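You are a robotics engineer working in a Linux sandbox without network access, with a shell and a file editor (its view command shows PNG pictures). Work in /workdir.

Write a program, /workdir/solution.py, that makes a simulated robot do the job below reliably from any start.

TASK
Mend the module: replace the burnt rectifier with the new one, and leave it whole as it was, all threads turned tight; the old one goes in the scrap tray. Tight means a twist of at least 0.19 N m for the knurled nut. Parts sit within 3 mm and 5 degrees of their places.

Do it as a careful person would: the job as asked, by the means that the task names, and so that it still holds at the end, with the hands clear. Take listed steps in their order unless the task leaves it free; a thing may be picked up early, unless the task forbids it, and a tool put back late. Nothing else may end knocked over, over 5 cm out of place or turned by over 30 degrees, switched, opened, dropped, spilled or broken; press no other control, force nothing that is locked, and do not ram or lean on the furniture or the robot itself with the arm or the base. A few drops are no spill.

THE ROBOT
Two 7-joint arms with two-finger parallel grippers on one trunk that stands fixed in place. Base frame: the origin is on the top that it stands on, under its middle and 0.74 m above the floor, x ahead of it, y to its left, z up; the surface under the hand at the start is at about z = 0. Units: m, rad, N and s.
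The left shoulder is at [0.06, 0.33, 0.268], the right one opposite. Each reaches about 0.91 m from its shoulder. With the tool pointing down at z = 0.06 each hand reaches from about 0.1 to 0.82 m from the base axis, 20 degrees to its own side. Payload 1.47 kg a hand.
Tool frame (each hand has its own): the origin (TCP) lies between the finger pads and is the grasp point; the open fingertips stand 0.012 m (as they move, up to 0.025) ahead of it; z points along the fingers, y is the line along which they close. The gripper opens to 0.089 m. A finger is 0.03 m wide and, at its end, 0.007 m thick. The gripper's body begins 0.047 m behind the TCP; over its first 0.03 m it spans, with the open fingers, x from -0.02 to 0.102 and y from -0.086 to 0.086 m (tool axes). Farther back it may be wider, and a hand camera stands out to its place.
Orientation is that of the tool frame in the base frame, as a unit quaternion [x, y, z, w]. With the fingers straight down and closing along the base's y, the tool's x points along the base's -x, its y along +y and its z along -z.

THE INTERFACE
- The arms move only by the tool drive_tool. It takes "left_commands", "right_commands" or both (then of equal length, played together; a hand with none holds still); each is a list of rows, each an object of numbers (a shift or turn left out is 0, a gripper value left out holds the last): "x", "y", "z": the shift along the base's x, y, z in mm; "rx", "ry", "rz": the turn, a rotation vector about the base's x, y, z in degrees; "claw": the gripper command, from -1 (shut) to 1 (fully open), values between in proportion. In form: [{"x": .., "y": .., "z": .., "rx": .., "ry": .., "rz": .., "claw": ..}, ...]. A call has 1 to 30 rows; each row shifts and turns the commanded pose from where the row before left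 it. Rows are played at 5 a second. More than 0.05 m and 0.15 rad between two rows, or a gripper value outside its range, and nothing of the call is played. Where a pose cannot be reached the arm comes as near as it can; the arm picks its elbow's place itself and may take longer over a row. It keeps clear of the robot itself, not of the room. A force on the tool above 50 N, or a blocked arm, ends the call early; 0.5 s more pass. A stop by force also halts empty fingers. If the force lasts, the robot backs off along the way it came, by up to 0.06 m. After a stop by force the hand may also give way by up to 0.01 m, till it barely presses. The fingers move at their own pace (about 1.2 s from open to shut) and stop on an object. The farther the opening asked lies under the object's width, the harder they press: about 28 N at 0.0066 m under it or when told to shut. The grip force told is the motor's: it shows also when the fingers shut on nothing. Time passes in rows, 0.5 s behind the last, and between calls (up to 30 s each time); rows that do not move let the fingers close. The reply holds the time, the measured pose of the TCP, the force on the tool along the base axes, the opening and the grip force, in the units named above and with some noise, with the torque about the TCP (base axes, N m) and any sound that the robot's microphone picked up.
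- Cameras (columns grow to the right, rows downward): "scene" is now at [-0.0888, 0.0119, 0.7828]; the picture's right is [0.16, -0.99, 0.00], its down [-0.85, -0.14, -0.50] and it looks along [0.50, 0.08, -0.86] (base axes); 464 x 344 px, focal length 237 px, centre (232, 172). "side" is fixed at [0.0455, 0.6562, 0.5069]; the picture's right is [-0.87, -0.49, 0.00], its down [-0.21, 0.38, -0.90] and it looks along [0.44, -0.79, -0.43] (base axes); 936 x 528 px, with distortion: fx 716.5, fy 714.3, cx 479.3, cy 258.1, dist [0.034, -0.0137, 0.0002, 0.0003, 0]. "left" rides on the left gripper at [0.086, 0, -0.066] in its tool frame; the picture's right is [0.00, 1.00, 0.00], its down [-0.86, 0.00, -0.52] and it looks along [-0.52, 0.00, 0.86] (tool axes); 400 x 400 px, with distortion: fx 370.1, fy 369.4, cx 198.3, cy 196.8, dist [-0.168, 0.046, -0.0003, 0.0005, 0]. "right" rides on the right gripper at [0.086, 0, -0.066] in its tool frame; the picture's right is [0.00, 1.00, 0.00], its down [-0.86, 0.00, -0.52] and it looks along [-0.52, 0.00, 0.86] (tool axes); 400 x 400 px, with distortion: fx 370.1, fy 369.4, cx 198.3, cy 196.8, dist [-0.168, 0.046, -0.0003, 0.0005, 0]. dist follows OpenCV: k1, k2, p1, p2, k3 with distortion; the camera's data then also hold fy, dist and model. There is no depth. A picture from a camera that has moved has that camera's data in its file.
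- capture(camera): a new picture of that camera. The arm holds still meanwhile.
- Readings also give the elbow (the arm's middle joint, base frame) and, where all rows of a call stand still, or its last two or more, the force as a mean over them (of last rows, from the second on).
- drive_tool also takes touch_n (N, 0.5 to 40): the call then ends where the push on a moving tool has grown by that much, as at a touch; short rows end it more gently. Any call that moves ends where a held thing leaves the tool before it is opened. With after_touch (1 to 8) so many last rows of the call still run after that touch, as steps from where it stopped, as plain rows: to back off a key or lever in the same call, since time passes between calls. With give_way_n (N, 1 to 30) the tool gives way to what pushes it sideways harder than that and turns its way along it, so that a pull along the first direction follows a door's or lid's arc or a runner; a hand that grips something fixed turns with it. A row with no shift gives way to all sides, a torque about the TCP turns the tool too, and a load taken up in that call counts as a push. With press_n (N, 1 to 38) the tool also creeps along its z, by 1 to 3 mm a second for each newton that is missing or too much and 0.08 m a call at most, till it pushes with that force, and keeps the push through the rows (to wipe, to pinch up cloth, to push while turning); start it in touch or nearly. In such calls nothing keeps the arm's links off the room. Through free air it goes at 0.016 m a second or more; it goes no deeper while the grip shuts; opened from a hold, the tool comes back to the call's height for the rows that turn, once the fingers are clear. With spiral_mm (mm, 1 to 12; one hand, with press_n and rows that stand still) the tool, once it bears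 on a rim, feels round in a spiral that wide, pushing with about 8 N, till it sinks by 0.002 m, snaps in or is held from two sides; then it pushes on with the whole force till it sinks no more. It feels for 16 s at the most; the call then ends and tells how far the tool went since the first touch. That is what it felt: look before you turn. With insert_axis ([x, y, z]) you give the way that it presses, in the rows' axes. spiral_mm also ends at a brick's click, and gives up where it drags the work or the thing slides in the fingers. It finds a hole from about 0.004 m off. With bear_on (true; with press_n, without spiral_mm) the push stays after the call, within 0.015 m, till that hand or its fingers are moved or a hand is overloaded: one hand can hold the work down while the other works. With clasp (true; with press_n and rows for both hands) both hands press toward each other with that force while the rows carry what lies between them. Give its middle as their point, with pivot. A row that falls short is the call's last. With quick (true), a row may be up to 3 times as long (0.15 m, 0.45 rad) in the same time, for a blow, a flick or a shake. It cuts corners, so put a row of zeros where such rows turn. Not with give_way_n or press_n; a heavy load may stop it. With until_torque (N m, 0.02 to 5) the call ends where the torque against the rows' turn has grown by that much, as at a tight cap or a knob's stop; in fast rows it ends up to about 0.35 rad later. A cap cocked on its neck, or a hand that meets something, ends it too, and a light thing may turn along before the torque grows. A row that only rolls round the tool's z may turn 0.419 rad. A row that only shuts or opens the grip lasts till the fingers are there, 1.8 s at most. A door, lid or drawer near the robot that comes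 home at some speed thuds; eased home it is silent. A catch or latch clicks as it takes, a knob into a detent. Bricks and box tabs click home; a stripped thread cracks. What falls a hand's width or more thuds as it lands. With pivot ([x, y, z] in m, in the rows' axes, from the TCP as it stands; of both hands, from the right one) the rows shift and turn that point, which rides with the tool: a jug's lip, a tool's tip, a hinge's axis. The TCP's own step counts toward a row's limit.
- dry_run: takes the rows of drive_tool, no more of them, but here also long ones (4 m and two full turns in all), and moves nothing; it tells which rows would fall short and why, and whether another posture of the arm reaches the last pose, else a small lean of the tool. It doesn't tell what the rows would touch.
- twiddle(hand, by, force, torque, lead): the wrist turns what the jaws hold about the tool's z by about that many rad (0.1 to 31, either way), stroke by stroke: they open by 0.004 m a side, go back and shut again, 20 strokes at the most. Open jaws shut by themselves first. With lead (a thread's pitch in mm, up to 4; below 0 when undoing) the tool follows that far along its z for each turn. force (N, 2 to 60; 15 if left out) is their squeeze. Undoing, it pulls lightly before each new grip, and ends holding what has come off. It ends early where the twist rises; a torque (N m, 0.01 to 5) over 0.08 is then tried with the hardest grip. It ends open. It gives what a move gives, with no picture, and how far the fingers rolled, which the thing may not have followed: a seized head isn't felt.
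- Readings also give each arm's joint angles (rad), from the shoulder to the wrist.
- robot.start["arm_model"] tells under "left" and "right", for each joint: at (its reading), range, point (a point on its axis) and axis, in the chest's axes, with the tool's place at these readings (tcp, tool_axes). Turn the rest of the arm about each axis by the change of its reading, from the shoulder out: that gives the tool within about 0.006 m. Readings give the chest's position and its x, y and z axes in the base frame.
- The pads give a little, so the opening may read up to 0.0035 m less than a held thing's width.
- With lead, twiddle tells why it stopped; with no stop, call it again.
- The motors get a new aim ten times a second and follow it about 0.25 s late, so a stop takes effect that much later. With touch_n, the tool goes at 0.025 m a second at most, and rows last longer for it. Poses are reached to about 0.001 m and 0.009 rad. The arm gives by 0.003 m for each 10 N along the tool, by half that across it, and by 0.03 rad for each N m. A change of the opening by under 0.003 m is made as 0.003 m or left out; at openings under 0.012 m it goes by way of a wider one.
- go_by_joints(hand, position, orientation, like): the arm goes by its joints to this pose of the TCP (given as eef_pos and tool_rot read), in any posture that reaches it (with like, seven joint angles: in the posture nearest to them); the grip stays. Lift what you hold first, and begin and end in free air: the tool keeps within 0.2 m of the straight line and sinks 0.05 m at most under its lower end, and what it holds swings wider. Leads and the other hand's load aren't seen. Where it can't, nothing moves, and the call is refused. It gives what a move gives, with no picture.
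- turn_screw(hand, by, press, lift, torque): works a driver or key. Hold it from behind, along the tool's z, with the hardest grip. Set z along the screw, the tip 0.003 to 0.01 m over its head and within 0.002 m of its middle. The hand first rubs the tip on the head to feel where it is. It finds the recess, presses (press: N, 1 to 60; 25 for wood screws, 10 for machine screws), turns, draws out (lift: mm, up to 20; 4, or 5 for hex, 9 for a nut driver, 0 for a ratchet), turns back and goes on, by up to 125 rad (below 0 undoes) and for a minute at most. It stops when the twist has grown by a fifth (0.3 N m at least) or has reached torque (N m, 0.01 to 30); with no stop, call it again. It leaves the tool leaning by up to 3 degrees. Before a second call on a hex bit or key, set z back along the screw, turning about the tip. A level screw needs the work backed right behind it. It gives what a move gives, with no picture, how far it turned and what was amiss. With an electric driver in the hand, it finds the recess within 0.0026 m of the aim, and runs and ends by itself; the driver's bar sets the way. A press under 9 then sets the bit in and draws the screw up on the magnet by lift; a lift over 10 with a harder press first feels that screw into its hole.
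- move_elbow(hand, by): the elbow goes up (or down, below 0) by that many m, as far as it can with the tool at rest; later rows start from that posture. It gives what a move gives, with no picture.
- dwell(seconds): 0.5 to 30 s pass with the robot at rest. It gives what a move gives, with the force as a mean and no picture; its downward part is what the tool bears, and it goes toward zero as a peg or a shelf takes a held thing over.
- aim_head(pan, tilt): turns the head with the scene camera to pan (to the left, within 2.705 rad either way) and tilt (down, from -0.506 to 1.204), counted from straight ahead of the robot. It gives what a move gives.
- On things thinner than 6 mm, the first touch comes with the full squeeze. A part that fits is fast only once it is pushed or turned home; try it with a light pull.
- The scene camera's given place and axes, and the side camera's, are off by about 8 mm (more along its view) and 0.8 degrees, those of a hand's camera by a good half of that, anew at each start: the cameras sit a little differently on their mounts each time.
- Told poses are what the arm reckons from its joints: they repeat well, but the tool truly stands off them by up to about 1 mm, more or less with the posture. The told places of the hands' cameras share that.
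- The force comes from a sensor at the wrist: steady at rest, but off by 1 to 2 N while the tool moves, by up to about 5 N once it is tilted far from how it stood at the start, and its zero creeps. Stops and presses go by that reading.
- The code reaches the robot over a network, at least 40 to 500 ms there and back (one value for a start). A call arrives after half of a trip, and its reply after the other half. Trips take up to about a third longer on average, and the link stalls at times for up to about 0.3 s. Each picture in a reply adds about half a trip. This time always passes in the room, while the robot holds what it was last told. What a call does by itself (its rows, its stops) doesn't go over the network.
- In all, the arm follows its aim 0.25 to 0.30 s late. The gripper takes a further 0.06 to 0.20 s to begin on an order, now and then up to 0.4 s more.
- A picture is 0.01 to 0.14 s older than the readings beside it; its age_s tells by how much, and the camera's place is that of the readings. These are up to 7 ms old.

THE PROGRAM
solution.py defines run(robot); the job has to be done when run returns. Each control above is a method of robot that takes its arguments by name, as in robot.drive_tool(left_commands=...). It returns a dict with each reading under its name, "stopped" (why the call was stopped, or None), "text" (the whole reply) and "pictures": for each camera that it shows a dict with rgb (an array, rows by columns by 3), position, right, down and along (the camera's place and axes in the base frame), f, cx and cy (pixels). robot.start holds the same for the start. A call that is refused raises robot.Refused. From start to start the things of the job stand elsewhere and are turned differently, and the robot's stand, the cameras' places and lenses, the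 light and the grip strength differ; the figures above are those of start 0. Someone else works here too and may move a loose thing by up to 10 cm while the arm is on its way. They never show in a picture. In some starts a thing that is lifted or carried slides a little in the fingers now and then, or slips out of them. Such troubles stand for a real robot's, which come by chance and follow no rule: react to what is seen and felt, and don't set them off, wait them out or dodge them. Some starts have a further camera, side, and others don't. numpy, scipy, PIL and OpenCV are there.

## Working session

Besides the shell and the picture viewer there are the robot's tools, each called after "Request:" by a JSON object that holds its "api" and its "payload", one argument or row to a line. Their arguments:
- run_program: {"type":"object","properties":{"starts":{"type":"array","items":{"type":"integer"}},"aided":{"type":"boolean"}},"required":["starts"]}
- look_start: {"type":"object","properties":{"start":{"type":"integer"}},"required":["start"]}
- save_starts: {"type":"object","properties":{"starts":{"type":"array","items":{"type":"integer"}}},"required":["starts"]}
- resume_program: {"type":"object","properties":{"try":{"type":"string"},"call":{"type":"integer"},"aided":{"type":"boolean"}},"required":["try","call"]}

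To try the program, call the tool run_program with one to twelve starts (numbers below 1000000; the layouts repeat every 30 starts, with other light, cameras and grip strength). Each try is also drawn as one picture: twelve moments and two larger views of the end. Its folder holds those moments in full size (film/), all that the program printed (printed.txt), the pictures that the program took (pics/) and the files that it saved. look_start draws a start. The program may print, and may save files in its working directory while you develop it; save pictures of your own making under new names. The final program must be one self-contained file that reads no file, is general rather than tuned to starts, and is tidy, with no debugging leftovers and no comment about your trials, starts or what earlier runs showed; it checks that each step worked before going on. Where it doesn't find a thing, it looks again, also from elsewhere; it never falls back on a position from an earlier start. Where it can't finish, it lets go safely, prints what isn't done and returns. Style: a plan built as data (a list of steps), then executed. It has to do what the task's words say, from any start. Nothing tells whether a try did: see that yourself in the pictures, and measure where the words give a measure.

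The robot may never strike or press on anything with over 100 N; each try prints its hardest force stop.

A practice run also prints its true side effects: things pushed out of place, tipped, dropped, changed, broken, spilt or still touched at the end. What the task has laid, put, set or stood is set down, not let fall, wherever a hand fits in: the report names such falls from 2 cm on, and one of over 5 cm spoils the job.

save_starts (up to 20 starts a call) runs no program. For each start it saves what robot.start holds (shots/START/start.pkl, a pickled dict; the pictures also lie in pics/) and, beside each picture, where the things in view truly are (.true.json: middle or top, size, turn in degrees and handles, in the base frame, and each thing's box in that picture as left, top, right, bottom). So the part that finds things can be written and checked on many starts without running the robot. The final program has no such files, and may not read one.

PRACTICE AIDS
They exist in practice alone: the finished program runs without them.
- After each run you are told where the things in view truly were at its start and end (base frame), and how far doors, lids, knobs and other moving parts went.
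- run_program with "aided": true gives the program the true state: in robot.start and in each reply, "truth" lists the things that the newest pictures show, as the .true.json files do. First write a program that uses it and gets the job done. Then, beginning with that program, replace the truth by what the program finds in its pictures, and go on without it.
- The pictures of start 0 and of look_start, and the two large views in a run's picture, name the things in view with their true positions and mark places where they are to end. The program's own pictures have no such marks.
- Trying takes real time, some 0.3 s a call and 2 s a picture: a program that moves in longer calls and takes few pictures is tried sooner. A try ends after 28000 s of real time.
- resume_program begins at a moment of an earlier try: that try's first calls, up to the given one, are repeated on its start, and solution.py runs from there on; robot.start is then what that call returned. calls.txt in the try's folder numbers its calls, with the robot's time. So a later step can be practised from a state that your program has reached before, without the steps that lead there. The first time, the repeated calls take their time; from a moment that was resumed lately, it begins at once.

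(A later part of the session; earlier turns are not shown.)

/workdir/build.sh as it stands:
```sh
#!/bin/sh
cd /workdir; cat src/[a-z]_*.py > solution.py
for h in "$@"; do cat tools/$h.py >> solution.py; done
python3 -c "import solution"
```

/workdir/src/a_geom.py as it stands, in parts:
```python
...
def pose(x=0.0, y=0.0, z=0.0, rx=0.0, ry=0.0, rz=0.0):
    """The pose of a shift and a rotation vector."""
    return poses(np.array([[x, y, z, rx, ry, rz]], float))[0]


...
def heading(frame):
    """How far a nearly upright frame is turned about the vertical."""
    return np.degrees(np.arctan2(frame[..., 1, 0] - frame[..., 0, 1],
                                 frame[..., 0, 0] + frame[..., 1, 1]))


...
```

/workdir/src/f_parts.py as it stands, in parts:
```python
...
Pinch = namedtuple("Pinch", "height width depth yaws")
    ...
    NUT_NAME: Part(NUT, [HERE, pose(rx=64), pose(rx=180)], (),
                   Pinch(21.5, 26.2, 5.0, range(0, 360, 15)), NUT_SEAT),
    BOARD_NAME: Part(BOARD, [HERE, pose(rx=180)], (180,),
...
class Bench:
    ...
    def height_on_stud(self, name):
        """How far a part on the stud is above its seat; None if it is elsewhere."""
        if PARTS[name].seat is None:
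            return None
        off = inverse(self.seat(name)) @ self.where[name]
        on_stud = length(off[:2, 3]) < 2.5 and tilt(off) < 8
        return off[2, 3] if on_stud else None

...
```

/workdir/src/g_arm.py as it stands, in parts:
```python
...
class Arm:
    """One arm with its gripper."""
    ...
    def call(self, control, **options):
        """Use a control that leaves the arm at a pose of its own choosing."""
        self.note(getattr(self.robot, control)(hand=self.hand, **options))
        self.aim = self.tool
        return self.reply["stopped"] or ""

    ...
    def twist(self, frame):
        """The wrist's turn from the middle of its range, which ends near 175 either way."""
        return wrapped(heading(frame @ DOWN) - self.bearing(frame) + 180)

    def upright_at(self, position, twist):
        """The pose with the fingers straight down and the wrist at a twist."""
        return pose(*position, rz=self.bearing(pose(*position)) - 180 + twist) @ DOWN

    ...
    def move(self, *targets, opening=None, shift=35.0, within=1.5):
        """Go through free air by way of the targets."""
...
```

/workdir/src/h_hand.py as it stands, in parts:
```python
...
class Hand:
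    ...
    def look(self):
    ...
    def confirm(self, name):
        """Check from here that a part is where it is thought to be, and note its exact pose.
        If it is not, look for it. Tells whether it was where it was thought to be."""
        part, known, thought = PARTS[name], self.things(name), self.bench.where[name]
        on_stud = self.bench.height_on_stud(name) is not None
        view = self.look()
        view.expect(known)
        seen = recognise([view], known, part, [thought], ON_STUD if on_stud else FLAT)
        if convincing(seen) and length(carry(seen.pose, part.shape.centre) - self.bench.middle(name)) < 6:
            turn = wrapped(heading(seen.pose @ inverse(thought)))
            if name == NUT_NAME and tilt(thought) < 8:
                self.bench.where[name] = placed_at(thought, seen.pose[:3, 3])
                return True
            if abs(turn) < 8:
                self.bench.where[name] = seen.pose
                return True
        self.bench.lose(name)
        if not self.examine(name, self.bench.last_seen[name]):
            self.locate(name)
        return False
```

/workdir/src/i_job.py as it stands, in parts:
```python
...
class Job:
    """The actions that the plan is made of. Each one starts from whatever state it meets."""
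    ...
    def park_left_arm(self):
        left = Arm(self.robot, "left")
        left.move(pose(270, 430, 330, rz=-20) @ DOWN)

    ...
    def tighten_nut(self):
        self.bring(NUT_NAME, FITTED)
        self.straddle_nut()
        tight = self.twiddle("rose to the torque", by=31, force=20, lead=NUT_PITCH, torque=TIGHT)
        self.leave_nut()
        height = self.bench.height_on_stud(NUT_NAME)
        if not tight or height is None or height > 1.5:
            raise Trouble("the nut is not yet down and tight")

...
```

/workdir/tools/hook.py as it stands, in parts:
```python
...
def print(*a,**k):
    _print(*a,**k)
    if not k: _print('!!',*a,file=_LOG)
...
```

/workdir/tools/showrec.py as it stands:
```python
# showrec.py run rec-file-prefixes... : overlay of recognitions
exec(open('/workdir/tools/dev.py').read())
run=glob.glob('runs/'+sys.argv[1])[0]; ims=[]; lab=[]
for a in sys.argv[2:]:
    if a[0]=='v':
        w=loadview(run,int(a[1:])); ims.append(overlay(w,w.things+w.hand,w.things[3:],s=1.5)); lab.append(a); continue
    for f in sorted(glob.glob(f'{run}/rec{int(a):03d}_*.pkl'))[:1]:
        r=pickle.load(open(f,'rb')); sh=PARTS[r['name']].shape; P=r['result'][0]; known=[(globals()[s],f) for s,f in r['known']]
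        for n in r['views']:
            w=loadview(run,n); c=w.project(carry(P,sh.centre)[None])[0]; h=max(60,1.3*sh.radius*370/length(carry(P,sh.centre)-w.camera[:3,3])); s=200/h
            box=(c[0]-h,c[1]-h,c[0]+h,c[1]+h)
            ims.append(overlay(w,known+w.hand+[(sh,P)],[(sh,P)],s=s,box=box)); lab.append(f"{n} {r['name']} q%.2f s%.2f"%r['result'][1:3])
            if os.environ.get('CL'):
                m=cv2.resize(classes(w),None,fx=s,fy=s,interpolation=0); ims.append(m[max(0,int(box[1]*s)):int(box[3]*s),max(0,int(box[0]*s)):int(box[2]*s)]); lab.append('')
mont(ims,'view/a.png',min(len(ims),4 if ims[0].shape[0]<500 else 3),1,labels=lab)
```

View /workdir/view/a.png

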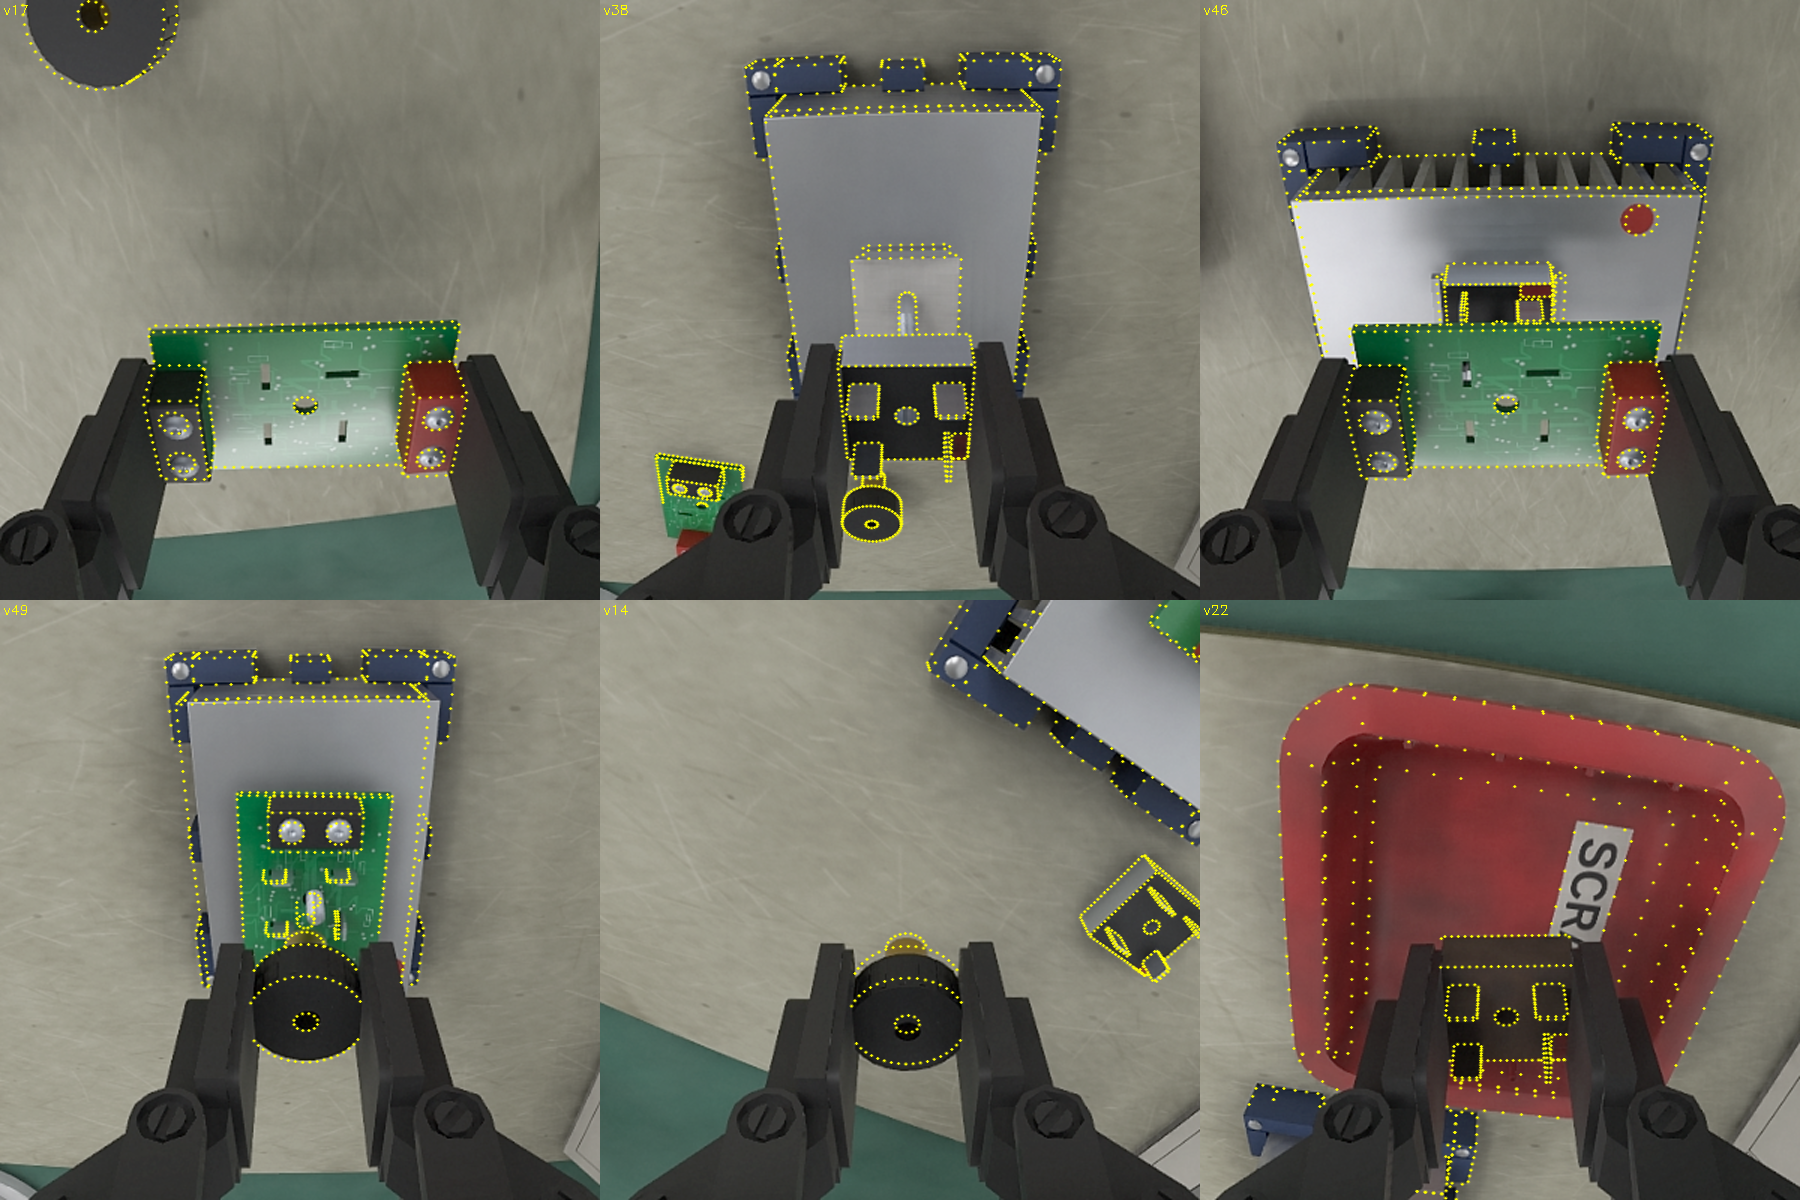

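```bash
cd /workdir && sed -i 's/box=(c\[0\]/bx=(c[0]/; s/box=box))/box=bx))/; s/int(box\[/int(bx[/g' tools/showrec.py && CL=1 python3 tools/showrec.py 012_start0 13 51 52 14
```

```text
(no output)
```

View /workdir/view/a.png

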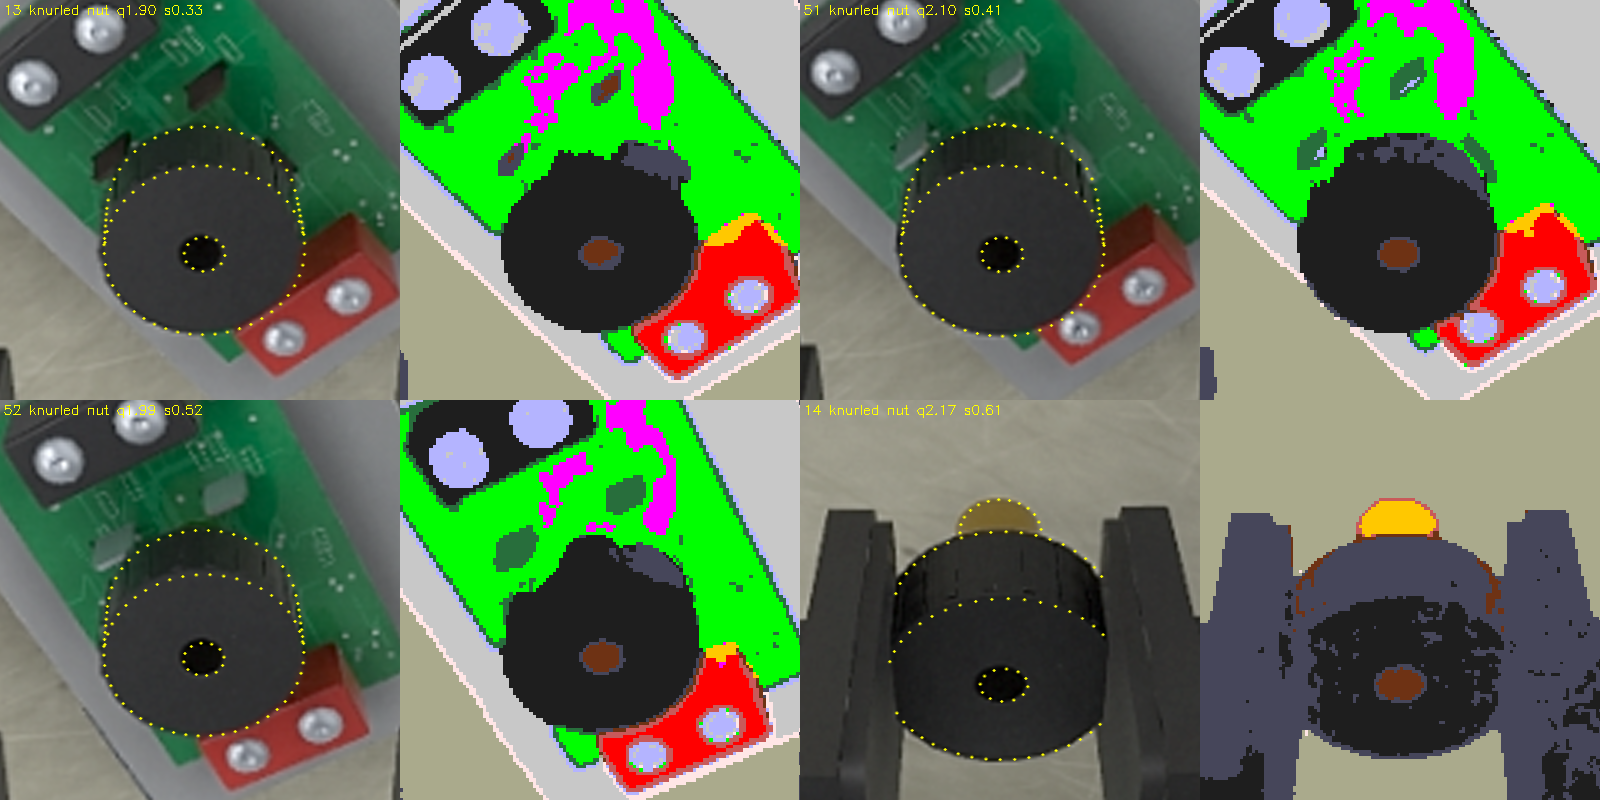

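```bash
cd /workdir && cat > tools/sub.py <<'E'
def sub(f,a,b):
    import glob
    p=glob.glob('/workdir/src/'+f+'*')[0]
    s=open(p).read(); assert s.count(a)==1,(f,a,s.count(a)); open(p,'w').write(s.replace(a,b))
E
python3 - <<'E'
exec(open('/workdir/tools/sub.py').read())
sub('h_','''        on_stud = self.bench.height_on_stud(name) is not None
        view = self.look()
''','''        on_stud = self.bench.height_on_stud(name) is not None
        if on_stud:
            thought = pose(*self.bench.sink[:2, 3], thought[2, 3], rz=heading(thought))
        view = self.look()
''')
sub('f_','Pinch(21.5, 26.2, 5.0,','Pinch(21.5, 26.2, 3.0,')
sub('i_','height is None or height > 1.5:','height is None or height > 2.2:')
E
./build.sh hook; rm -f log.txt
```

```text
(no output)
```

Request:
{"api": "run_program", "payload": {
  "starts": [1,4,7,3,28,6],
  "aided": true
}}

```text
start 1: the program ran to its end; ended at 662 s after 196 calls; force stops 0; side effects: none; picture: runs/013_start1/film.png
truly, at the start (base frame, m): new rectifier middle [0.317, -0.212, 0.02], turned -51.0 degrees; link board middle [0.313, 0.03, 0.071], turned -90.0 degrees; knurled nut middle [0.313, 0.03, 0.08], turned -90.0 degrees; burnt rectifier middle [0.313, 0.03, 0.063], turned -90.0 degrees; scrap tray top [0.353, 0.195, 0.019], turned -90.0 degrees; scrap tray middle [0.353, 0.195, 0.029], turned -90.0 degrees; heat sink middle [0.313, 0.03, 0.047], turned -90.0 degrees; leaflet middle [0.564, 0.03, 0.148], turned -90.0 degrees; rework pallet middle [0.393, 0.03, 0.016], turned -90.0 degrees
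truly, at the end (base frame, m): new rectifier middle [0.313, 0.03, 0.063], turned -89.0 degrees; link board middle [0.313, 0.03, 0.071], turned -89.0 degrees; knurled nut middle [0.313, 0.03, 0.08], turned -44.0 degrees; burnt rectifier middle [0.354, 0.196, 0.03], turned -80.0 degrees; scrap tray top [0.353, 0.195, 0.019], turned -90.0 degrees; heat sink middle [0.313, 0.03, 0.047], turned -89.0 degrees; rework pallet middle [0.393, 0.03, 0.016], turned -90.0 degrees; leaflet middle [0.564, 0.03, 0.148], turned -90.0 degrees; scrap tray middle [0.353, 0.195, 0.029], turned -90.0 degrees; blue plug middle [0.282, 0.735, 0.007], turned -90.0 degrees
fit the link board: the link board had moved
The module is mended.

start 4: the program ran to its end; ended at 795 s after 519 calls; force stops 0; side effects: none; picture: runs/013_start4/film.png
truly, at the start (base frame, m): new rectifier middle [0.329, -0.016, 0.026], turned -66.0 degrees; link board middle [0.263, -0.02, 0.071], turned -90.0 degrees; knurled nut middle [0.263, -0.02, 0.08], turned -90.0 degrees; burnt rectifier middle [0.263, -0.02, 0.063], turned -90.0 degrees; scrap tray top [0.303, 0.145, 0.019], turned -90.0 degrees; leaflet middle [0.514, -0.02, 0.148], turned -90.0 degrees; scrap tray middle [0.303, 0.145, 0.029], turned -90.0 degrees; rework pallet middle [0.343, -0.02, 0.016], turned -90.0 degrees; heat sink middle [0.263, -0.02, 0.047], turned -90.0 degrees
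truly, at the end (base frame, m): new rectifier middle [0.263, -0.021, 0.063], turned -90.0 degrees; link board middle [0.262, -0.021, 0.071], turned -90.0 degrees; knurled nut middle [0.263, -0.02, 0.08], turned -39.0 degrees; burnt rectifier middle [0.303, 0.147, 0.03], turned -80.0 degrees; scrap tray top [0.303, 0.145, 0.019], turned -90.0 degrees; heat sink middle [0.263, -0.02, 0.047], turned -90.0 degrees; leaflet middle [0.514, -0.02, 0.148], turned -90.0 degrees; rework pallet middle [0.343, -0.02, 0.016], turned -90.0 degrees; blue plug middle [0.232, 0.685, 0.007], turned -90.0 degrees; scrap tray middle [0.303, 0.145, 0.029], turned -90.0 degrees; test meter middle [0.462, 0.72, 0.07], turned -90.0 degrees
fit the link board: the link board does not stay fitted
fit the link board: the link board has shifted in the fingers
The module is mended.

start 7: the program ran to its end; ended at 630 s after 171 calls; force stops 0; side effects: none; picture: runs/013_start7/film.png
truly, at the start (base frame, m): new rectifier middle [0.309, -0.217, 0.011], turned 12.0 degrees; link board middle [0.313, 0.03, 0.071], turned -90.0 degrees; knurled nut middle [0.313, 0.03, 0.08], turned -90.0 degrees; burnt rectifier middle [0.313, 0.03, 0.063], turned -90.0 degrees; scrap tray top [0.353, 0.195, 0.019], turned -90.0 degrees; scrap tray middle [0.353, 0.195, 0.029], turned -90.0 degrees; leaflet middle [0.564, 0.03, 0.148], turned -90.0 degrees; heat sink middle [0.313, 0.03, 0.047], turned -90.0 degrees; rework pallet middle [0.393, 0.03, 0.016], turned -90.0 degrees
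truly, at the end (base frame, m): new rectifier middle [0.313, 0.03, 0.063], turned -90.0 degrees; link board middle [0.313, 0.03, 0.071], turned -89.0 degrees; knurled nut middle [0.313, 0.03, 0.08], turned -34.0 degrees; burnt rectifier middle [0.352, 0.198, 0.03], turned -80.0 degrees; scrap tray top [0.353, 0.195, 0.019], turned -90.0 degrees; heat sink middle [0.313, 0.03, 0.047], turned -90.0 degrees; rework pallet middle [0.393, 0.03, 0.016], turned -90.0 degrees; leaflet middle [0.564, 0.03, 0.148], turned -90.0 degrees; scrap tray middle [0.353, 0.195, 0.029], turned -90.0 degrees; blue plug middle [0.282, 0.735, 0.007], turned -90.0 degrees
The module is mended.

start 3: the program ran to its end; ended at 591 s after 170 calls; force stops 0; side effects: none; picture: runs/013_start3/film.png
truly, at the start (base frame, m): new rectifier middle [0.168, -0.05, 0.026], turned 159.0 degrees; link board middle [0.263, 0.03, 0.071], turned -90.0 degrees; knurled nut middle [0.263, 0.03, 0.08], turned -90.0 degrees; burnt rectifier middle [0.263, 0.03, 0.063], turned -90.0 degrees; scrap tray top [0.303, 0.195, 0.019], turned -90.0 degrees; leaflet middle [0.514, 0.03, 0.148], turned -90.0 degrees; heat sink middle [0.263, 0.03, 0.047], turned -90.0 degrees; rework pallet middle [0.343, 0.03, 0.016], turned -90.0 degrees; scrap tray middle [0.303, 0.195, 0.029], turned -90.0 degrees
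truly, at the end (base frame, m): new rectifier middle [0.263, 0.03, 0.063], turned -90.0 degrees; link board middle [0.263, 0.031, 0.071], turned -90.0 degrees; knurled nut middle [0.263, 0.03, 0.08], turned -37.0 degrees; burnt rectifier middle [0.303, 0.197, 0.03], turned -80.0 degrees; scrap tray top [0.303, 0.195, 0.019], turned -90.0 degrees; heat sink middle [0.263, 0.03, 0.047], turned -89.0 degrees; leaflet middle [0.514, 0.03, 0.148], turned -90.0 degrees; rework pallet middle [0.343, 0.03, 0.016], turned -90.0 degrees; scrap tray middle [0.303, 0.195, 0.029], turned -90.0 degrees; blue plug middle [0.232, 0.735, 0.007], turned -90.0 degrees
The module is mended.

start 28: the program ran to its end; ended at 587 s after 166 calls; force stops 0; side effects: none; picture: runs/013_start28/film.png
truly, at the start (base frame, m): new rectifier middle [0.467, -0.053, 0.026], turned 127.0 degrees; link board middle [0.377, -0.076, 0.071], turned -45.0 degrees; knurled nut middle [0.377, -0.076, 0.08], turned -45.0 degrees; burnt rectifier middle [0.377, -0.076, 0.063], turned -45.0 degrees; scrap tray top [0.289, 0.069, 0.019], turned -45.0 degrees; leaflet middle [0.554, 0.102, 0.148], turned -45.0 degrees; scrap tray middle [0.289, 0.069, 0.029], turned -45.0 degrees; heat sink middle [0.377, -0.076, 0.047], turned -45.0 degrees; rework pallet middle [0.433, -0.019, 0.016], turned -45.0 degrees
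truly, at the end (base frame, m): new rectifier middle [0.377, -0.076, 0.063], turned -44.0 degrees; link board middle [0.376, -0.076, 0.071], turned -44.0 degrees; knurled nut middle [0.377, -0.076, 0.08], turned 46.0 degrees; burnt rectifier middle [0.288, 0.069, 0.03], turned -20.0 degrees; scrap tray top [0.288, 0.069, 0.019], turned -45.0 degrees; heat sink middle [0.377, -0.076, 0.047], turned -44.0 degrees; rework pallet middle [0.433, -0.019, 0.016], turned -45.0 degrees; scrap tray middle [0.288, 0.069, 0.029], turned -45.0 degrees; test meter middle [-0.005, 0.589, 0.07], turned -45.0 degrees; leaflet middle [0.554, 0.102, 0.148], turned -45.0 degrees
set the nut aside: the arm stopped: stopped in row 14 (right hand): the held thing left the tool; the commanded pose is now the measured one
  the knurled nut slipped out of the fingers
The module is mended.

start 6: the program ran to its end; ended at 588 s after 2383 calls; force stops 0; side effects: none; picture: runs/013_start6/film.png
truly, at the start (base frame, m): new rectifier middle [0.322, -0.11, 0.026], turned -80.0 degrees; link board middle [0.363, 0.03, 0.071], turned -90.0 degrees; knurled nut middle [0.363, 0.03, 0.08], turned -90.0 degrees; burnt rectifier middle [0.363, 0.03, 0.063], turned -90.0 degrees; scrap tray top [0.403, 0.195, 0.019], turned -90.0 degrees; scrap tray middle [0.403, 0.195, 0.029], turned -90.0 degrees; leaflet middle [0.614, 0.03, 0.148], turned -90.0 degrees; heat sink middle [0.363, 0.03, 0.047], turned -90.0 degrees; rework pallet middle [0.443, 0.03, 0.016], turned -90.0 degrees
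truly, at the end (base frame, m): new rectifier middle [0.322, -0.11, 0.026], turned -80.0 degrees; link board middle [0.363, 0.03, 0.071], turned -90.0 degrees; knurled nut middle [0.257, 0.036, 0.029], turned 131.0 degrees; burnt rectifier middle [0.363, 0.03, 0.064], turned -90.0 degrees; scrap tray top [0.403, 0.195, 0.019], turned -90.0 degrees; heat sink middle [0.363, 0.03, 0.047], turned -90.0 degrees; rework pallet middle [0.443, 0.03, 0.016], turned -90.0 degrees; scrap tray middle [0.403, 0.195, 0.029], turned -90.0 degrees; leaflet middle [0.614, 0.03, 0.148], turned -90.0 degrees; blue plug middle [0.332, 0.735, 0.007], turned -90.0 degrees
set the link board aside: no grip on the link board has room
set the link board aside: the link board is nowhere to be seen
set the link board aside: the link board is nowhere to be seen
set the link board aside: the link board is nowhere to be seen
set the link board aside: the link board is nowhere to be seen
set the link board aside: the link board is nowhere to be seen
take the hand clear: the arm fell short
take the hand clear: the arm fell short
take the hand clear: the arm fell short
take the hand clear: the arm fell short
take the hand clear: the arm fell short
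take the hand clear: the arm fell short
Not done: set the link board aside; put the burnt rectifier in the scrap tray; fit the new rectifier, red corner to red dot; fit the link board; set the nut on the stud; tighten the nut; look the work over; take the hand clear
```

```bash
cd /workdir && awk '/dry/{n++; if(n%300==1)print; next}{print}' runs/013_start6/log.txt | cut -c1-230 | head -50; tail -12 runs/013_start6/log.txt | cut -c1-200
```

```text
== move the left arm out of the way call 0 cpu 0
== find the module call 1 cpu 0
 module True (363.6 29.7 15.0 y-90.1 t0.0) mount [ 1.6 -5.1 10.3]
== find the scrap tray call 18 cpu 9
   dry right hand would fall short: row 2 (row 2: the arm is stretched; short by 0.018 m and 0.262 rad; no clear posture reaches the last pose from here; it 
   rec scrap tray [8, 9] (403.6 194.9 15.3 y-90.0 t0.0) q2.53 s0.65 l20109 err [ 0.6 -0.1  0.3] yaw -0 tilt 0 
== find the new rectifier call 37 cpu 13
   rec new rectifier [11, 12] (322.8 -110.4 15.2 y-80.5 t0.3) q2.58 s0.73 l3540 err [ 0.7 -0.4 -0.3] yaw -0 tilt 0 
== undo the nut call 46 cpu 16
   rec knurled nut [13] (363.5 29.8 66.3 y-90.2 t0.1) q1.74 s0.68 linf err [ 0.5 -0.2 -0.2] yaw -0 tilt 0 
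  #52 drive_tool {'touch_n': 5} t70 [364.1  29.7 110.3] F [0.2, 0.1, -0.1] w38.8  
  #53 twiddle {'by': -31, 'force': 30, 'lead': -0.8} t140 [362.2  29.8 112.4] F [-0.1, 0.2, -0.2] w38.8 -15.184 
  #54 twiddle {'by': -31, 'force': 30, 'lead': -0.8} t215 [362.6  30.6 115. ] F [-0.5, 0.2, -0.4] w38.8 -15.882 
  #55 twiddle {'by': -31, 'force': 30, 'lead': -0.8} t261 [362.4  30.3 120.6] F [-0.3, 0.5, -0.5] w25.3 -9.948 it has come off its thread and is still held
== set the nut aside call 55 cpu 17
 choose knurled nut aside grip (0.0 -0.0 43.3 y-40.0 t0.0) open 26 target (257.5 36.0 15.2 y140.0 t0.0)
   rec knurled nut [14] (258.3 35.1 47.5 y139.8 t1.5) q1.80 s0.66 linf err [ 0.3 -0.5 -1. ] yaw 8 tilt 1 inhand(-0.2 -0.7 -45.1 y39.8 t1.6)
  #69 drive_tool {'touch_n': 4} t270 [257.   34.9  64.9] F [-0.3, 0.4, -0.5] w25.3  
  #70 drive_tool {'touch_n': 3} t272 [257.   34.7  59.3] F [-0.4, 0.5, 0.3] w25.3  stopped in row 9 (right hand): the force on the tool changed by as muc
   rec knurled nut [15] (257.6 35.1 15.1 y148.1 t0.2) q1.84 s0.72 linf err [ 0.6 -0.9 -0.4] yaw 17 tilt 0 
== set the link board aside call 73 cpu 18
   dry right hand would fall short: row 1, 2, 3 (row 1: joint 7 at its end (1 is at the shoulder); short by 0.031 m and 0.995 rad; another posture of the arm
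 choose link board aside None
   dry right hand would fall short: row 1, 2, 3 (row 1: joint 7 at its end (1 is at the shoulder); short by 0.028 m and 0.995 rad; another posture of the arm
 choose link board aside None
 choose link board turned up None
!! set the link board aside: no grip on the link board has room
   dry right hand would fall short: row 1, 2, 3 (row 1: joint 7 at its end (1 is at the shoulder); short by 0.029 m and 1.1 rad; another posture of the arm r
!! set the link board aside: the link board is nowhere to be seen
   dry right hand would fall short: row 1, 2, 3 (row 1: joint 7 at its end (1 is at the shoulder); short by 0.012 m and 1.03 rad; another posture of the arm 
!! set the link board aside: the link board is nowhere to be seen
   dry right hand would fall short: row 1, 2, 3 (row 1: joint 7 at its end (1 is at the shoulder); short by 0.018 m and 1.152 rad; another posture of the arm
!! set the link board aside: the link board is nowhere to be seen
   dry right hand would fall short: row 1, 2 (row 1: joint 7 at its end (1 is at the shoulder); short by 0.116 m and 0.559 rad; another posture of the arm re
!! set the link board aside: the link board is nowhere to be seen
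   dry right hand would fall short: row 1, 2 (row 1: joint 7 at its end (1 is at the shoulder); short by 0.096 m and 1.1 rad; another posture of the arm reac
!! set the link board aside: the link board is nowhere to be seen
== take the hand clear call 2377 cpu 54
!! take the hand clear: the arm fell short
!! take the hand clear: the arm fell short
!! take the hand clear: the arm fell short
!! take the hand clear: the arm fell short
!! take the hand clear: the arm fell short
!! take the hand clear: the arm fell short
!! Not done: set the link board aside; put the burnt rectifier in the scrap tray; fit the new rectifier, red corner to red dot; fit the link board; set the nut on the stud; tighten the nut; look the work over; take the hand clear
elbow [-0.027  -0.497   0.2019] [ 0.3561 -0.09    0.5649] pics 56 calls 2383
   dry right hand would fall short: row 1, 2, 3 (row 1: joint 7 at its end (1 is at the shoulder); short by 0.072 m and 1.187 rad; another posture of the arm
   dry right hand would fall short: row 1, 2, 3 (row 1: joint 7 at its end (1 is at the shoulder); short by 0.056 m and 0.995 rad; another posture of the arm
!! set the link board aside: the link board is nowhere to be seen
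== take the hand clear call 2377 cpu 54
!! take the hand clear: the arm fell short
!! take the hand clear: the arm fell short
!! take the hand clear: the arm fell short
!! take the hand clear: the arm fell short
!! take the hand clear: the arm fell short
!! take the hand clear: the arm fell short
!! Not done: set the link board aside; put the burnt rectifier in the scrap tray; fit the new rectifier, red corner to red dot; fit the link board; set the nut on the stud; tighten the nut; look the w
elbow [-0.027  -0.497   0.2019] [ 0.3561 -0.09    0.5649] pics 56 calls 2383
```

```bash
cd /workdir && sed -n '/== fit the new/,/== set the nut on/p' runs/013_start4/log.txt | awk '/dry/{n++; if(n%100==1)print; next}{print}' | cut -c1-210 | head -70
```

```text
== fit the new rectifier, red corner to red dot call 93 cpu 23
 choose new rectifier fitted grip (0.0 0.0 29.0 y-90.0 t0.0) open 43 target (263.7 -19.9 53.0 y-90.2 t0.0)
   rec new rectifier [22] (329.8 -15.8 15.2 y-66.8 t0.0) q2.49 s0.60 l1383 err [ 0.8  0.2 -0.3] yaw -1 tilt 0 
  #103 drive_tool {'touch_n': 5} t349 [330.2 -15.9  44.4] F [0.0, 0.4, 0.3] w42.4  
   rec new rectifier [23] (264.2 -19.9 91.8 y-89.9 t0.4) q0.90 s0.53 l2526 err [1.1 0.1 0.3] yaw 0 tilt 0 inhand(-0.5 -0.1 -29.2 y90.0 t0.6)
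  #112 drive_tool {'touch_n': 4} t365 [263.8 -20.2  82.4] F [-0.4, 0.2, 1.0] w28.5  stopped in row 22 (right hand): the force on the tool changed by as mu
   rec new rectifier [24] (263.7 -20.1 53.3 y-90.0 t0.1) q0.82 s0.75 l897 err [ 0.7 -0.1 -0.2] yaw 0 tilt 0 
== fit the link board call 115 cpu 25
   dry right hand would fall short: row 2 (row 2: the arm would meet the robot's body; short by 0.042 m and 0.0 rad; another posture of the arm reaches the l
 choose link board fitted None
 choose link board aside grip (-0.0 -3.3 23.8 y-90.0 t10.0) open 80 target (188.0 -184.4 15.1 y-100.0 t0.0)
   rec link board [25] (187.7 -184.0 14.9 y-100.2 t0.1) q1.89 s0.68 l9054 err [ 0.7 -0.  -0.1] yaw -0 tilt 0 
  #158 drive_tool {'touch_n': 5} t383 [ 184.6 -183.3   38.4] F [-0.3, 0.4, 0.5] w80.0  
   rec link board [26] (187.6 -184.4 49.3 y-100.5 t0.3) q1.62 s0.58 l4109 err [ 0.6 -0.5  0.3] yaw -1 tilt 0 inhand(-7.2 0.0 -22.6 y90.0 t10.1)
  #164 drive_tool {'touch_n': 4} t392 [ 185.2 -184.2   43.3] F [-0.8, 0.2, 0.1] w65.9  
  #165 drive_tool {'touch_n': 3} t394 [ 185.3 -184.3   38.7] F [-0.7, 0.7, 1.0] w65.9  stopped in row 7 (right hand): the force on the tool changed by as muc
   rec link board [27] (188.4 -184.7 15.1 y-100.4 t0.3) q2.02 s0.71 l9132 err [1.4 0.2 0.1] yaw -0 tilt 0 
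 choose link board fitted None
 choose link board aside grip (-0.0 -3.3 23.8 y-90.0 t10.0) open 80 target (188.0 -184.4 15.1 y-100.0 t0.0)
   rec link board [28] (188.3 -184.9 15.1 y-100.2 t0.3) q2.01 s0.68 l8757 err [1.3 0.  0.1] yaw -0 tilt 0 
  #209 drive_tool {'touch_n': 5} t409 [ 184.6 -184.1   38.6] F [0.2, 0.4, 0.1] w80.0  
   rec link board [29] (188.7 -183.8 48.7 y-99.5 t0.2) q1.55 s0.57 l4548 err [ 0.7  0.2 -0.3] yaw -1 tilt 0 inhand(-7.7 -0.0 -22.9 y89.9 t9.7)
  #215 drive_tool {'touch_n': 4} t418 [ 183.7 -183.2   43.7] F [0.2, 0.7, 0.0] w65.9  
  #216 drive_tool {'touch_n': 3} t421 [ 183.8 -183.    39.4] F [-0.1, 0.5, 0.7] w65.9  stopped in row 7 (right hand): the force on the tool changed by as muc
   rec link board [30] (187.5 -183.8 15.1 y-99.6 t0.4) q2.15 s0.66 l9147 err [0.5 0.3 0.1] yaw -1 tilt 0 
 choose link board fitted None
   dry right hand would fall short: row 4 (row 4: the arm would meet the robot's body; short by 0.044 m and 0.0 rad; another posture of the arm reaches the l
 choose link board aside grip (-0.0 -3.3 23.8 y-90.0 t10.0) open 80 target (188.0 -184.4 15.1 y-100.0 t0.0)
   rec link board [31] (187.8 -183.8 15.1 y-99.5 t0.4) q2.06 s0.69 l9280 err [0.7 0.2 0.1] yaw -1 tilt 0 
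  #259 drive_tool {'touch_n': 5} t435 [ 184.2 -183.4   38.5] F [-0.2, 0.5, 0.4] w80.0  
   rec link board [32] (188.1 -184.0 48.9 y-100.4 t0.7) q1.53 s0.58 l5536 err [ 1.2 -0.1 -0.1] yaw -0 tilt 1 inhand(-7.9 -0.1 -22.4 y90.0 t9.7)
  #265 drive_tool {'touch_n': 4} t444 [ 183.7 -183.8   43.2] F [0.2, 0.2, -0.2] w65.9  
  #266 drive_tool {'touch_n': 3} t446 [ 184.1 -183.9   38.8] F [0.0, 0.4, 1.3] w65.9  stopped in row 7 (right hand): the force on the tool changed by as muc
   rec link board [33] (187.8 -184.9 15.1 y-100.8 t0.4) q2.08 s0.68 l9148 err [0.8 0.1 0.1] yaw -1 tilt 0 
 choose link board fitted None
 choose link board aside grip (-0.0 -3.3 23.8 y-90.0 t10.0) open 80 target (188.0 -184.4 15.1 y-100.0 t0.0)
   rec link board [34] (187.7 -184.8 15.0 y-100.8 t0.4) q2.08 s0.68 l9050 err [0.7 0.2 0. ] yaw -1 tilt 0 
  #310 drive_tool {'touch_n': 5} t461 [ 184.6 -184.1   38.6] F [-0.1, 0.4, 0.1] w80.0  
   rec link board [35] (187.5 -184.0 49.5 y-100.0 t0.4) q1.62 s0.60 l4336 err [0.5 0.  0.5] yaw -0 tilt 0 inhand(-7.6 -0.0 -22.6 y89.9 t10.1)
  #316 drive_tool {'touch_n': 4} t471 [ 184.1 -184.1   43.3] F [-0.3, 0.1, 0.0] w65.9  
  #317 drive_tool {'touch_n': 3} t472 [ 184.6 -183.8   39.1] F [0.1, 0.3, 0.9] w65.9  stopped in row 7 (right hand): the force on the tool changed by as muc
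   rec link board [36] (187.9 -184.3 15.1 y-99.7 t0.4) q2.00 s0.72 l9020 err [ 0.9 -0.2  0.1] yaw 0 tilt 0 
 choose link board fitted None
 choose link board aside grip (-0.0 -3.3 23.8 y-90.0 t10.0) open 80 target (188.0 -184.4 15.1 y-100.0 t0.0)
   rec link board [37] (187.6 -184.2 14.9 y-99.8 t0.4) q2.01 s0.67 l8932 err [ 0.6 -0.1 -0.1] yaw 0 tilt 0 
  #361 drive_tool {'touch_n': 5} t487 [ 184.7 -182.8   38.4] F [0.3, 0.5, 0.4] w80.0  
   rec link board [38] (188.1 -184.1 49.1 y-99.9 t0.5) q1.68 s0.59 l4083 err [ 1.1 -0.1  0.1] yaw 0 tilt 1 inhand(-7.8 -0.1 -22.6 y89.9 t10.1)
  #367 drive_tool {'touch_n': 4} t496 [ 184.2 -183.2   43.6] F [0.0, 0.1, 0.1] w65.9  
  #368 drive_tool {'touch_n': 3} t498 [ 184.2 -183.4   39. ] F [-0.5, -0.4, 1.4] w65.9  stopped in row 7 (right hand): the force on the tool changed by as muc
   rec link board [39] (188.0 -184.1 14.9 y-100.5 t0.4) q2.09 s0.67 l9075 err [ 1.  -0.1 -0.1] yaw -1 tilt 0 
!! fit the link board: the link board does not stay fitted
 choose link board fitted None
   dry right hand would fall short: row 2 (row 2: the arm would meet the robot's body; short by 0.034 m and 0.0 rad; another posture of the arm reaches the l
 choose link board aside grip (-0.0 -3.3 23.8 y-90.0 t10.0) open 80 target (188.0 -184.4 15.1 y-100.0 t0.0)
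   rec link board [40] (187.6 -183.8 14.8 y-100.6 t0.4) q2.07 s0.68 l9242 err [ 0.6  0.2 -0.2] yaw -1 tilt 0 
  #411 drive_tool {'touch_n': 5} t513 [ 183.6 -183.3   38.5] F [0.1, 0.4, 0.7] w80.0  
   rec link board [41] (188.6 -184.6 49.1 y-100.0 t0.6) q1.54 s0.60 l5619 err [ 0.7 -0.5  0.1] yaw 0 tilt 1 inhand(-8.1 0.1 -22.5 y89.9 t9.8)
  #417 drive_tool {'touch_n': 4} t522 [ 183.3 -183.6   43. ] F [0.1, 0.0, 0.6] w65.9  
  #418 drive_tool {'touch_n': 3} t524 [ 183.6 -183.6   39. ] F [-0.2, -0.1, 1.2] w65.9  stopped in row 6 (right hand): the force on the tool changed by as muc
   rec link board [42] (187.7 -184.2 15.1 y-99.7 t0.3) q2.09 s0.70 l9485 err [ 0.7 -0.2  0.1] yaw 0 tilt 0 
 choose link board fitted None
 choose link board aside grip (-0.0 -3.3 23.8 y-90.0 t10.0) open 80 target (188.0 -184.4 15.1 y-100.0 t0.0)
   rec link board [43] (187.9 -184.2 15.1 y-99.9 t0.3) q1.99 s0.70 l9025 err [ 0.9 -0.2  0.1] yaw 0 tilt 0 
  #462 drive_tool {'touch_n': 5} t539 [ 184.3 -183.1   38.3] F [-0.5, 0.6, 0.5] w80.0  
   rec link board [44] (188.1 -183.6 49.3 y-99.8 t0.2) q1.67 s0.59 l4939 err [1.1 0.4 0.3] yaw 0 tilt 1 inhand(-7.8 0.1 -22.0 y90.0 t10.2)
!! fit the link board: the link board has shifted in the fingers
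 choose link board fitted grip (-0.1 -3.7 23.0 y-90.0 t10.2) open 66 target (263.7 -19.9 64.0 y-90.0 t0.0)
   rec link board [45] (263.5 -19.6 89.9 y-90.1 t0.2) q1.56 s0.57 l5933 err [ 0.5 -0.6 -0.1] yaw -0 tilt 0 inhand(-7.8 0.1 -22.0 y90.0 t10.2)
  #476 drive_tool {'touch_n': 4} t558 [260.3 -19.5  97. ] F [0.1, 0.1, 0.9] w65.9  stopped in row 9 (right hand): the force on the tool changed by as muc
  #477 drive_tool {'press_n': 8, 'spiral_mm': 2} t562 [259.2 -21.   87. ] F [-0.2, 0.7, 1.8] w65.9  stopped in row 5 (right hand): it sank and bears again, or is held fro
```

View /workdir/runs/013_start6/film.png

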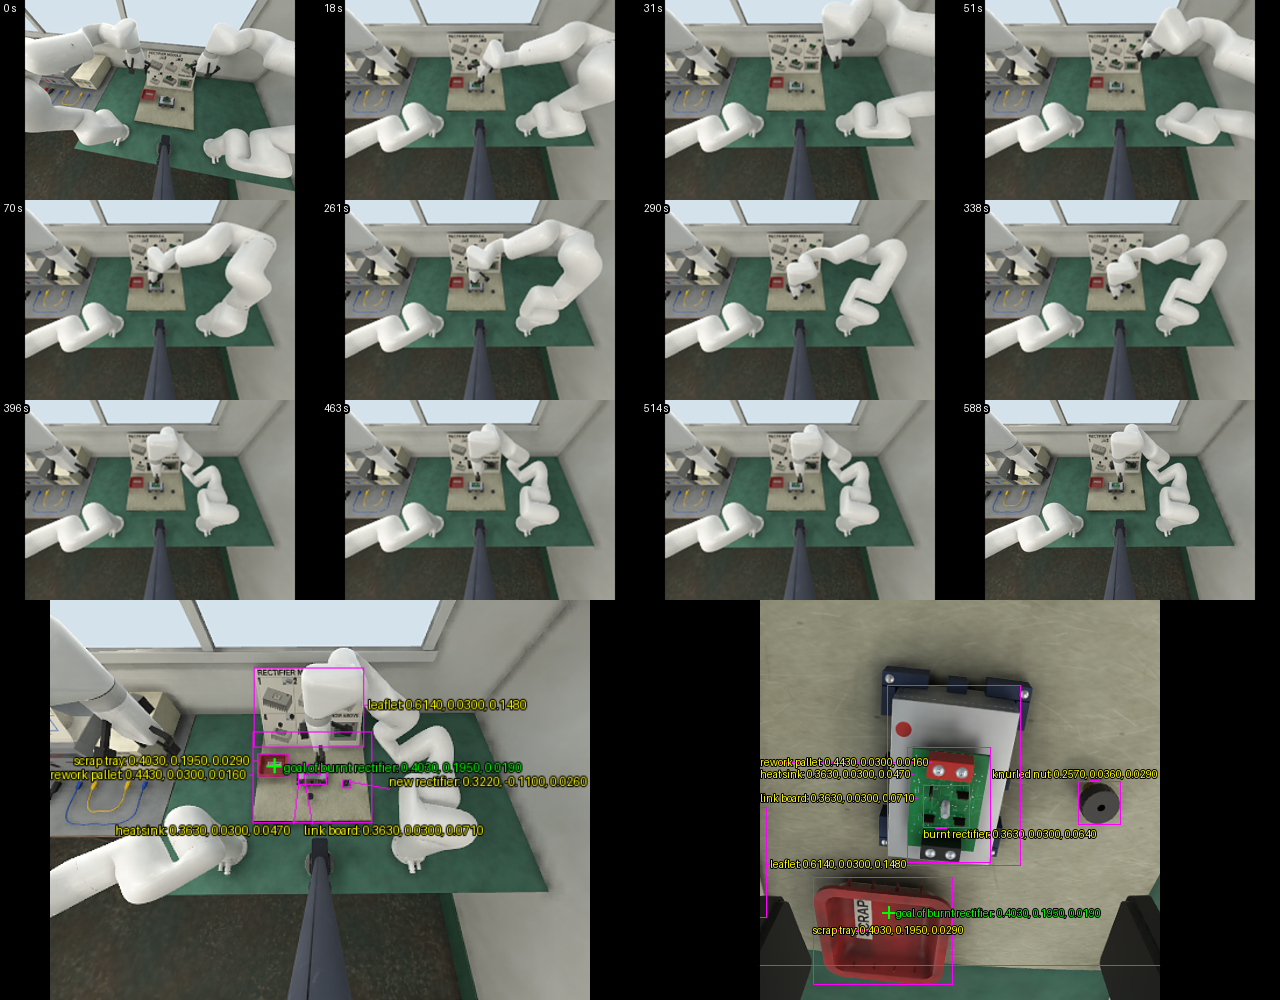

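```bash
cd /workdir && python3 - <<'E'
import pickle,numpy as np
s=pickle.load(open('shots/0/start.pkl','rb'))
m=s['arm_model']['right']
print(m if isinstance(m,dict) else type(m))
print(s['right_joint angles'],s['right_elbow'])
E
grep -h elbow runs/01[23]*/log.txt; sed -n '55,82p' runs/013_start6/calls.txt | tr '\n' ';'
```

```text
{'at': [1.03236, -0.39218, -0.35901, 2.02388, -0.13509, 1.48807, -2.43264], 'range': [[-3.05433, 3.05433], [-2.02458, 2.05949], [-3.05433, 3.05433], [-0.05236, 3.15905], [-3.05433, 3.05433], [-1.65806, 3.10669], [-3.05433, 3.05433]], 'point': [[0.06, -0.33, 0.0], [0.06, -0.33, 0.0], [0.0026, -0.4262, 0.2708], [0.0417, -0.3966, 0.2896], [0.3122, -0.178, 0.3378], [0.3122, -0.178, 0.3378], [0.3698, -0.1284, 0.2407]], 'axis': [[0.0, 0.0, 1.0], [-0.8585, 0.5128, 0.0], [-0.196, -0.3282, 0.9241], [-0.6373, 0.7588, 0.1343], [0.7559, 0.6495, -0.0828], [-0.6517, 0.7585, 0.0002], [-0.0002, 0.0001, -1.0]], 'slides': [False, False, False, False, False, False, False], 'tcp': [0.3698, -0.1284, 0.0909], 'tool_axes': [[-1.0, -0.0008, 0.0002], [-0.0008, 1.0, 0.0001], [-0.0002, 0.0001, -1.0]]}
[1.033, -0.393, -0.36, 2.025, -0.134, 1.489, -2.433] [0.0421, -0.397, 0.558]
elbow [-0.178 -0.438  0.436] [ 0.2301 -0.1799  0.5659] pics 57 calls 256
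elbow [-0.143  -0.4519  0.4081] [ 0.2292 -0.1159  0.5651] pics 45 calls 196
elbow [-0.14  -0.568  0.413] [ 0.2859 -0.2362  0.5651] pics 38 calls 166
elbow [-0.1751 -0.4269  0.4231] [ 0.2811 -0.1581  0.565 ] pics 38 calls 170
elbow [-0.1971 -0.5659  0.355 ] [ 0.2271 -0.1109  0.5659] pics 56 calls 519
elbow [-0.027  -0.497   0.2019] [ 0.3561 -0.09    0.5649] pics 56 calls 2383
elbow [-0.1029 -0.4281  0.449 ] [ 0.2329 -0.1449  0.5651] pics 37 calls 171
55 260.7 s twiddle;56 260.9 s dry_run;57 261.0 s dry_run;58 261.1 s dry_run;59 261.2 s dry_run;60 261.3 s dry_run;61 261.4 s dry_run;62 261.5 s dry_run;63 261.6 s dry_run;64 261.7 s dry_run;65 263.2 s drive_tool;66 266.0 s drive_tool;67 266.1 s capture;68 267.8 s drive_tool;69 269.9 s drive_tool;70 272.2 s drive_tool;71 273.2 s drive_tool;72 275.2 s drive_tool;73 275.3 s capture;74 275.9 s dry_run;75 276.0 s dry_run;76 276.1 s dry_run;77 276.2 s dry_run;78 276.3 s dry_run;79 276.4 s dry_run;80 276.5 s dry_run;81 276.6 s dry_run;82 276.7 s dry_run;
```

```bash
cd /workdir && cat > tools/x_elbow.py <<'E'


def run(robot):
    Job(robot).park_left_arm(); a=Arm(robot,'right')
    def show(t): print(t,'t%.1f'%a.reply['clock'],np.round(np.degrees(a.reply['right_joint angles'])).astype(int),np.round(a.tool[:3,3],1),'tw%.0f'%a.twist(a.tool),'el',np.round(1000*np.array(a.reply['right_elbow'])).astype(int),(a.reply['stopped'] or '')[:60])
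    show('start')
    for i,(p,tw,pitch) in enumerate([((363,30,220),135,0),((363,30,160),-135,-10),((300,-50,330),-15,18),((300,-50,330),120,18),((403,195,200),-100,0),((190,-180,100),130,0),((190,-180,100),-130,0),((363,30,110),0,0),((257,36,100),140,0)]):
        try: a.move(a.upright_at(p,tw)@pose(ry=pitch))
        except Trouble as t: print(t)
        show('at  ')
        aim=a.aim; a.call('move_elbow',by=0.3); show('  up')
        if i==0: print(a.reply['text'][-300:])
E
./build.sh x_elbow
```

```text
(no output)
```

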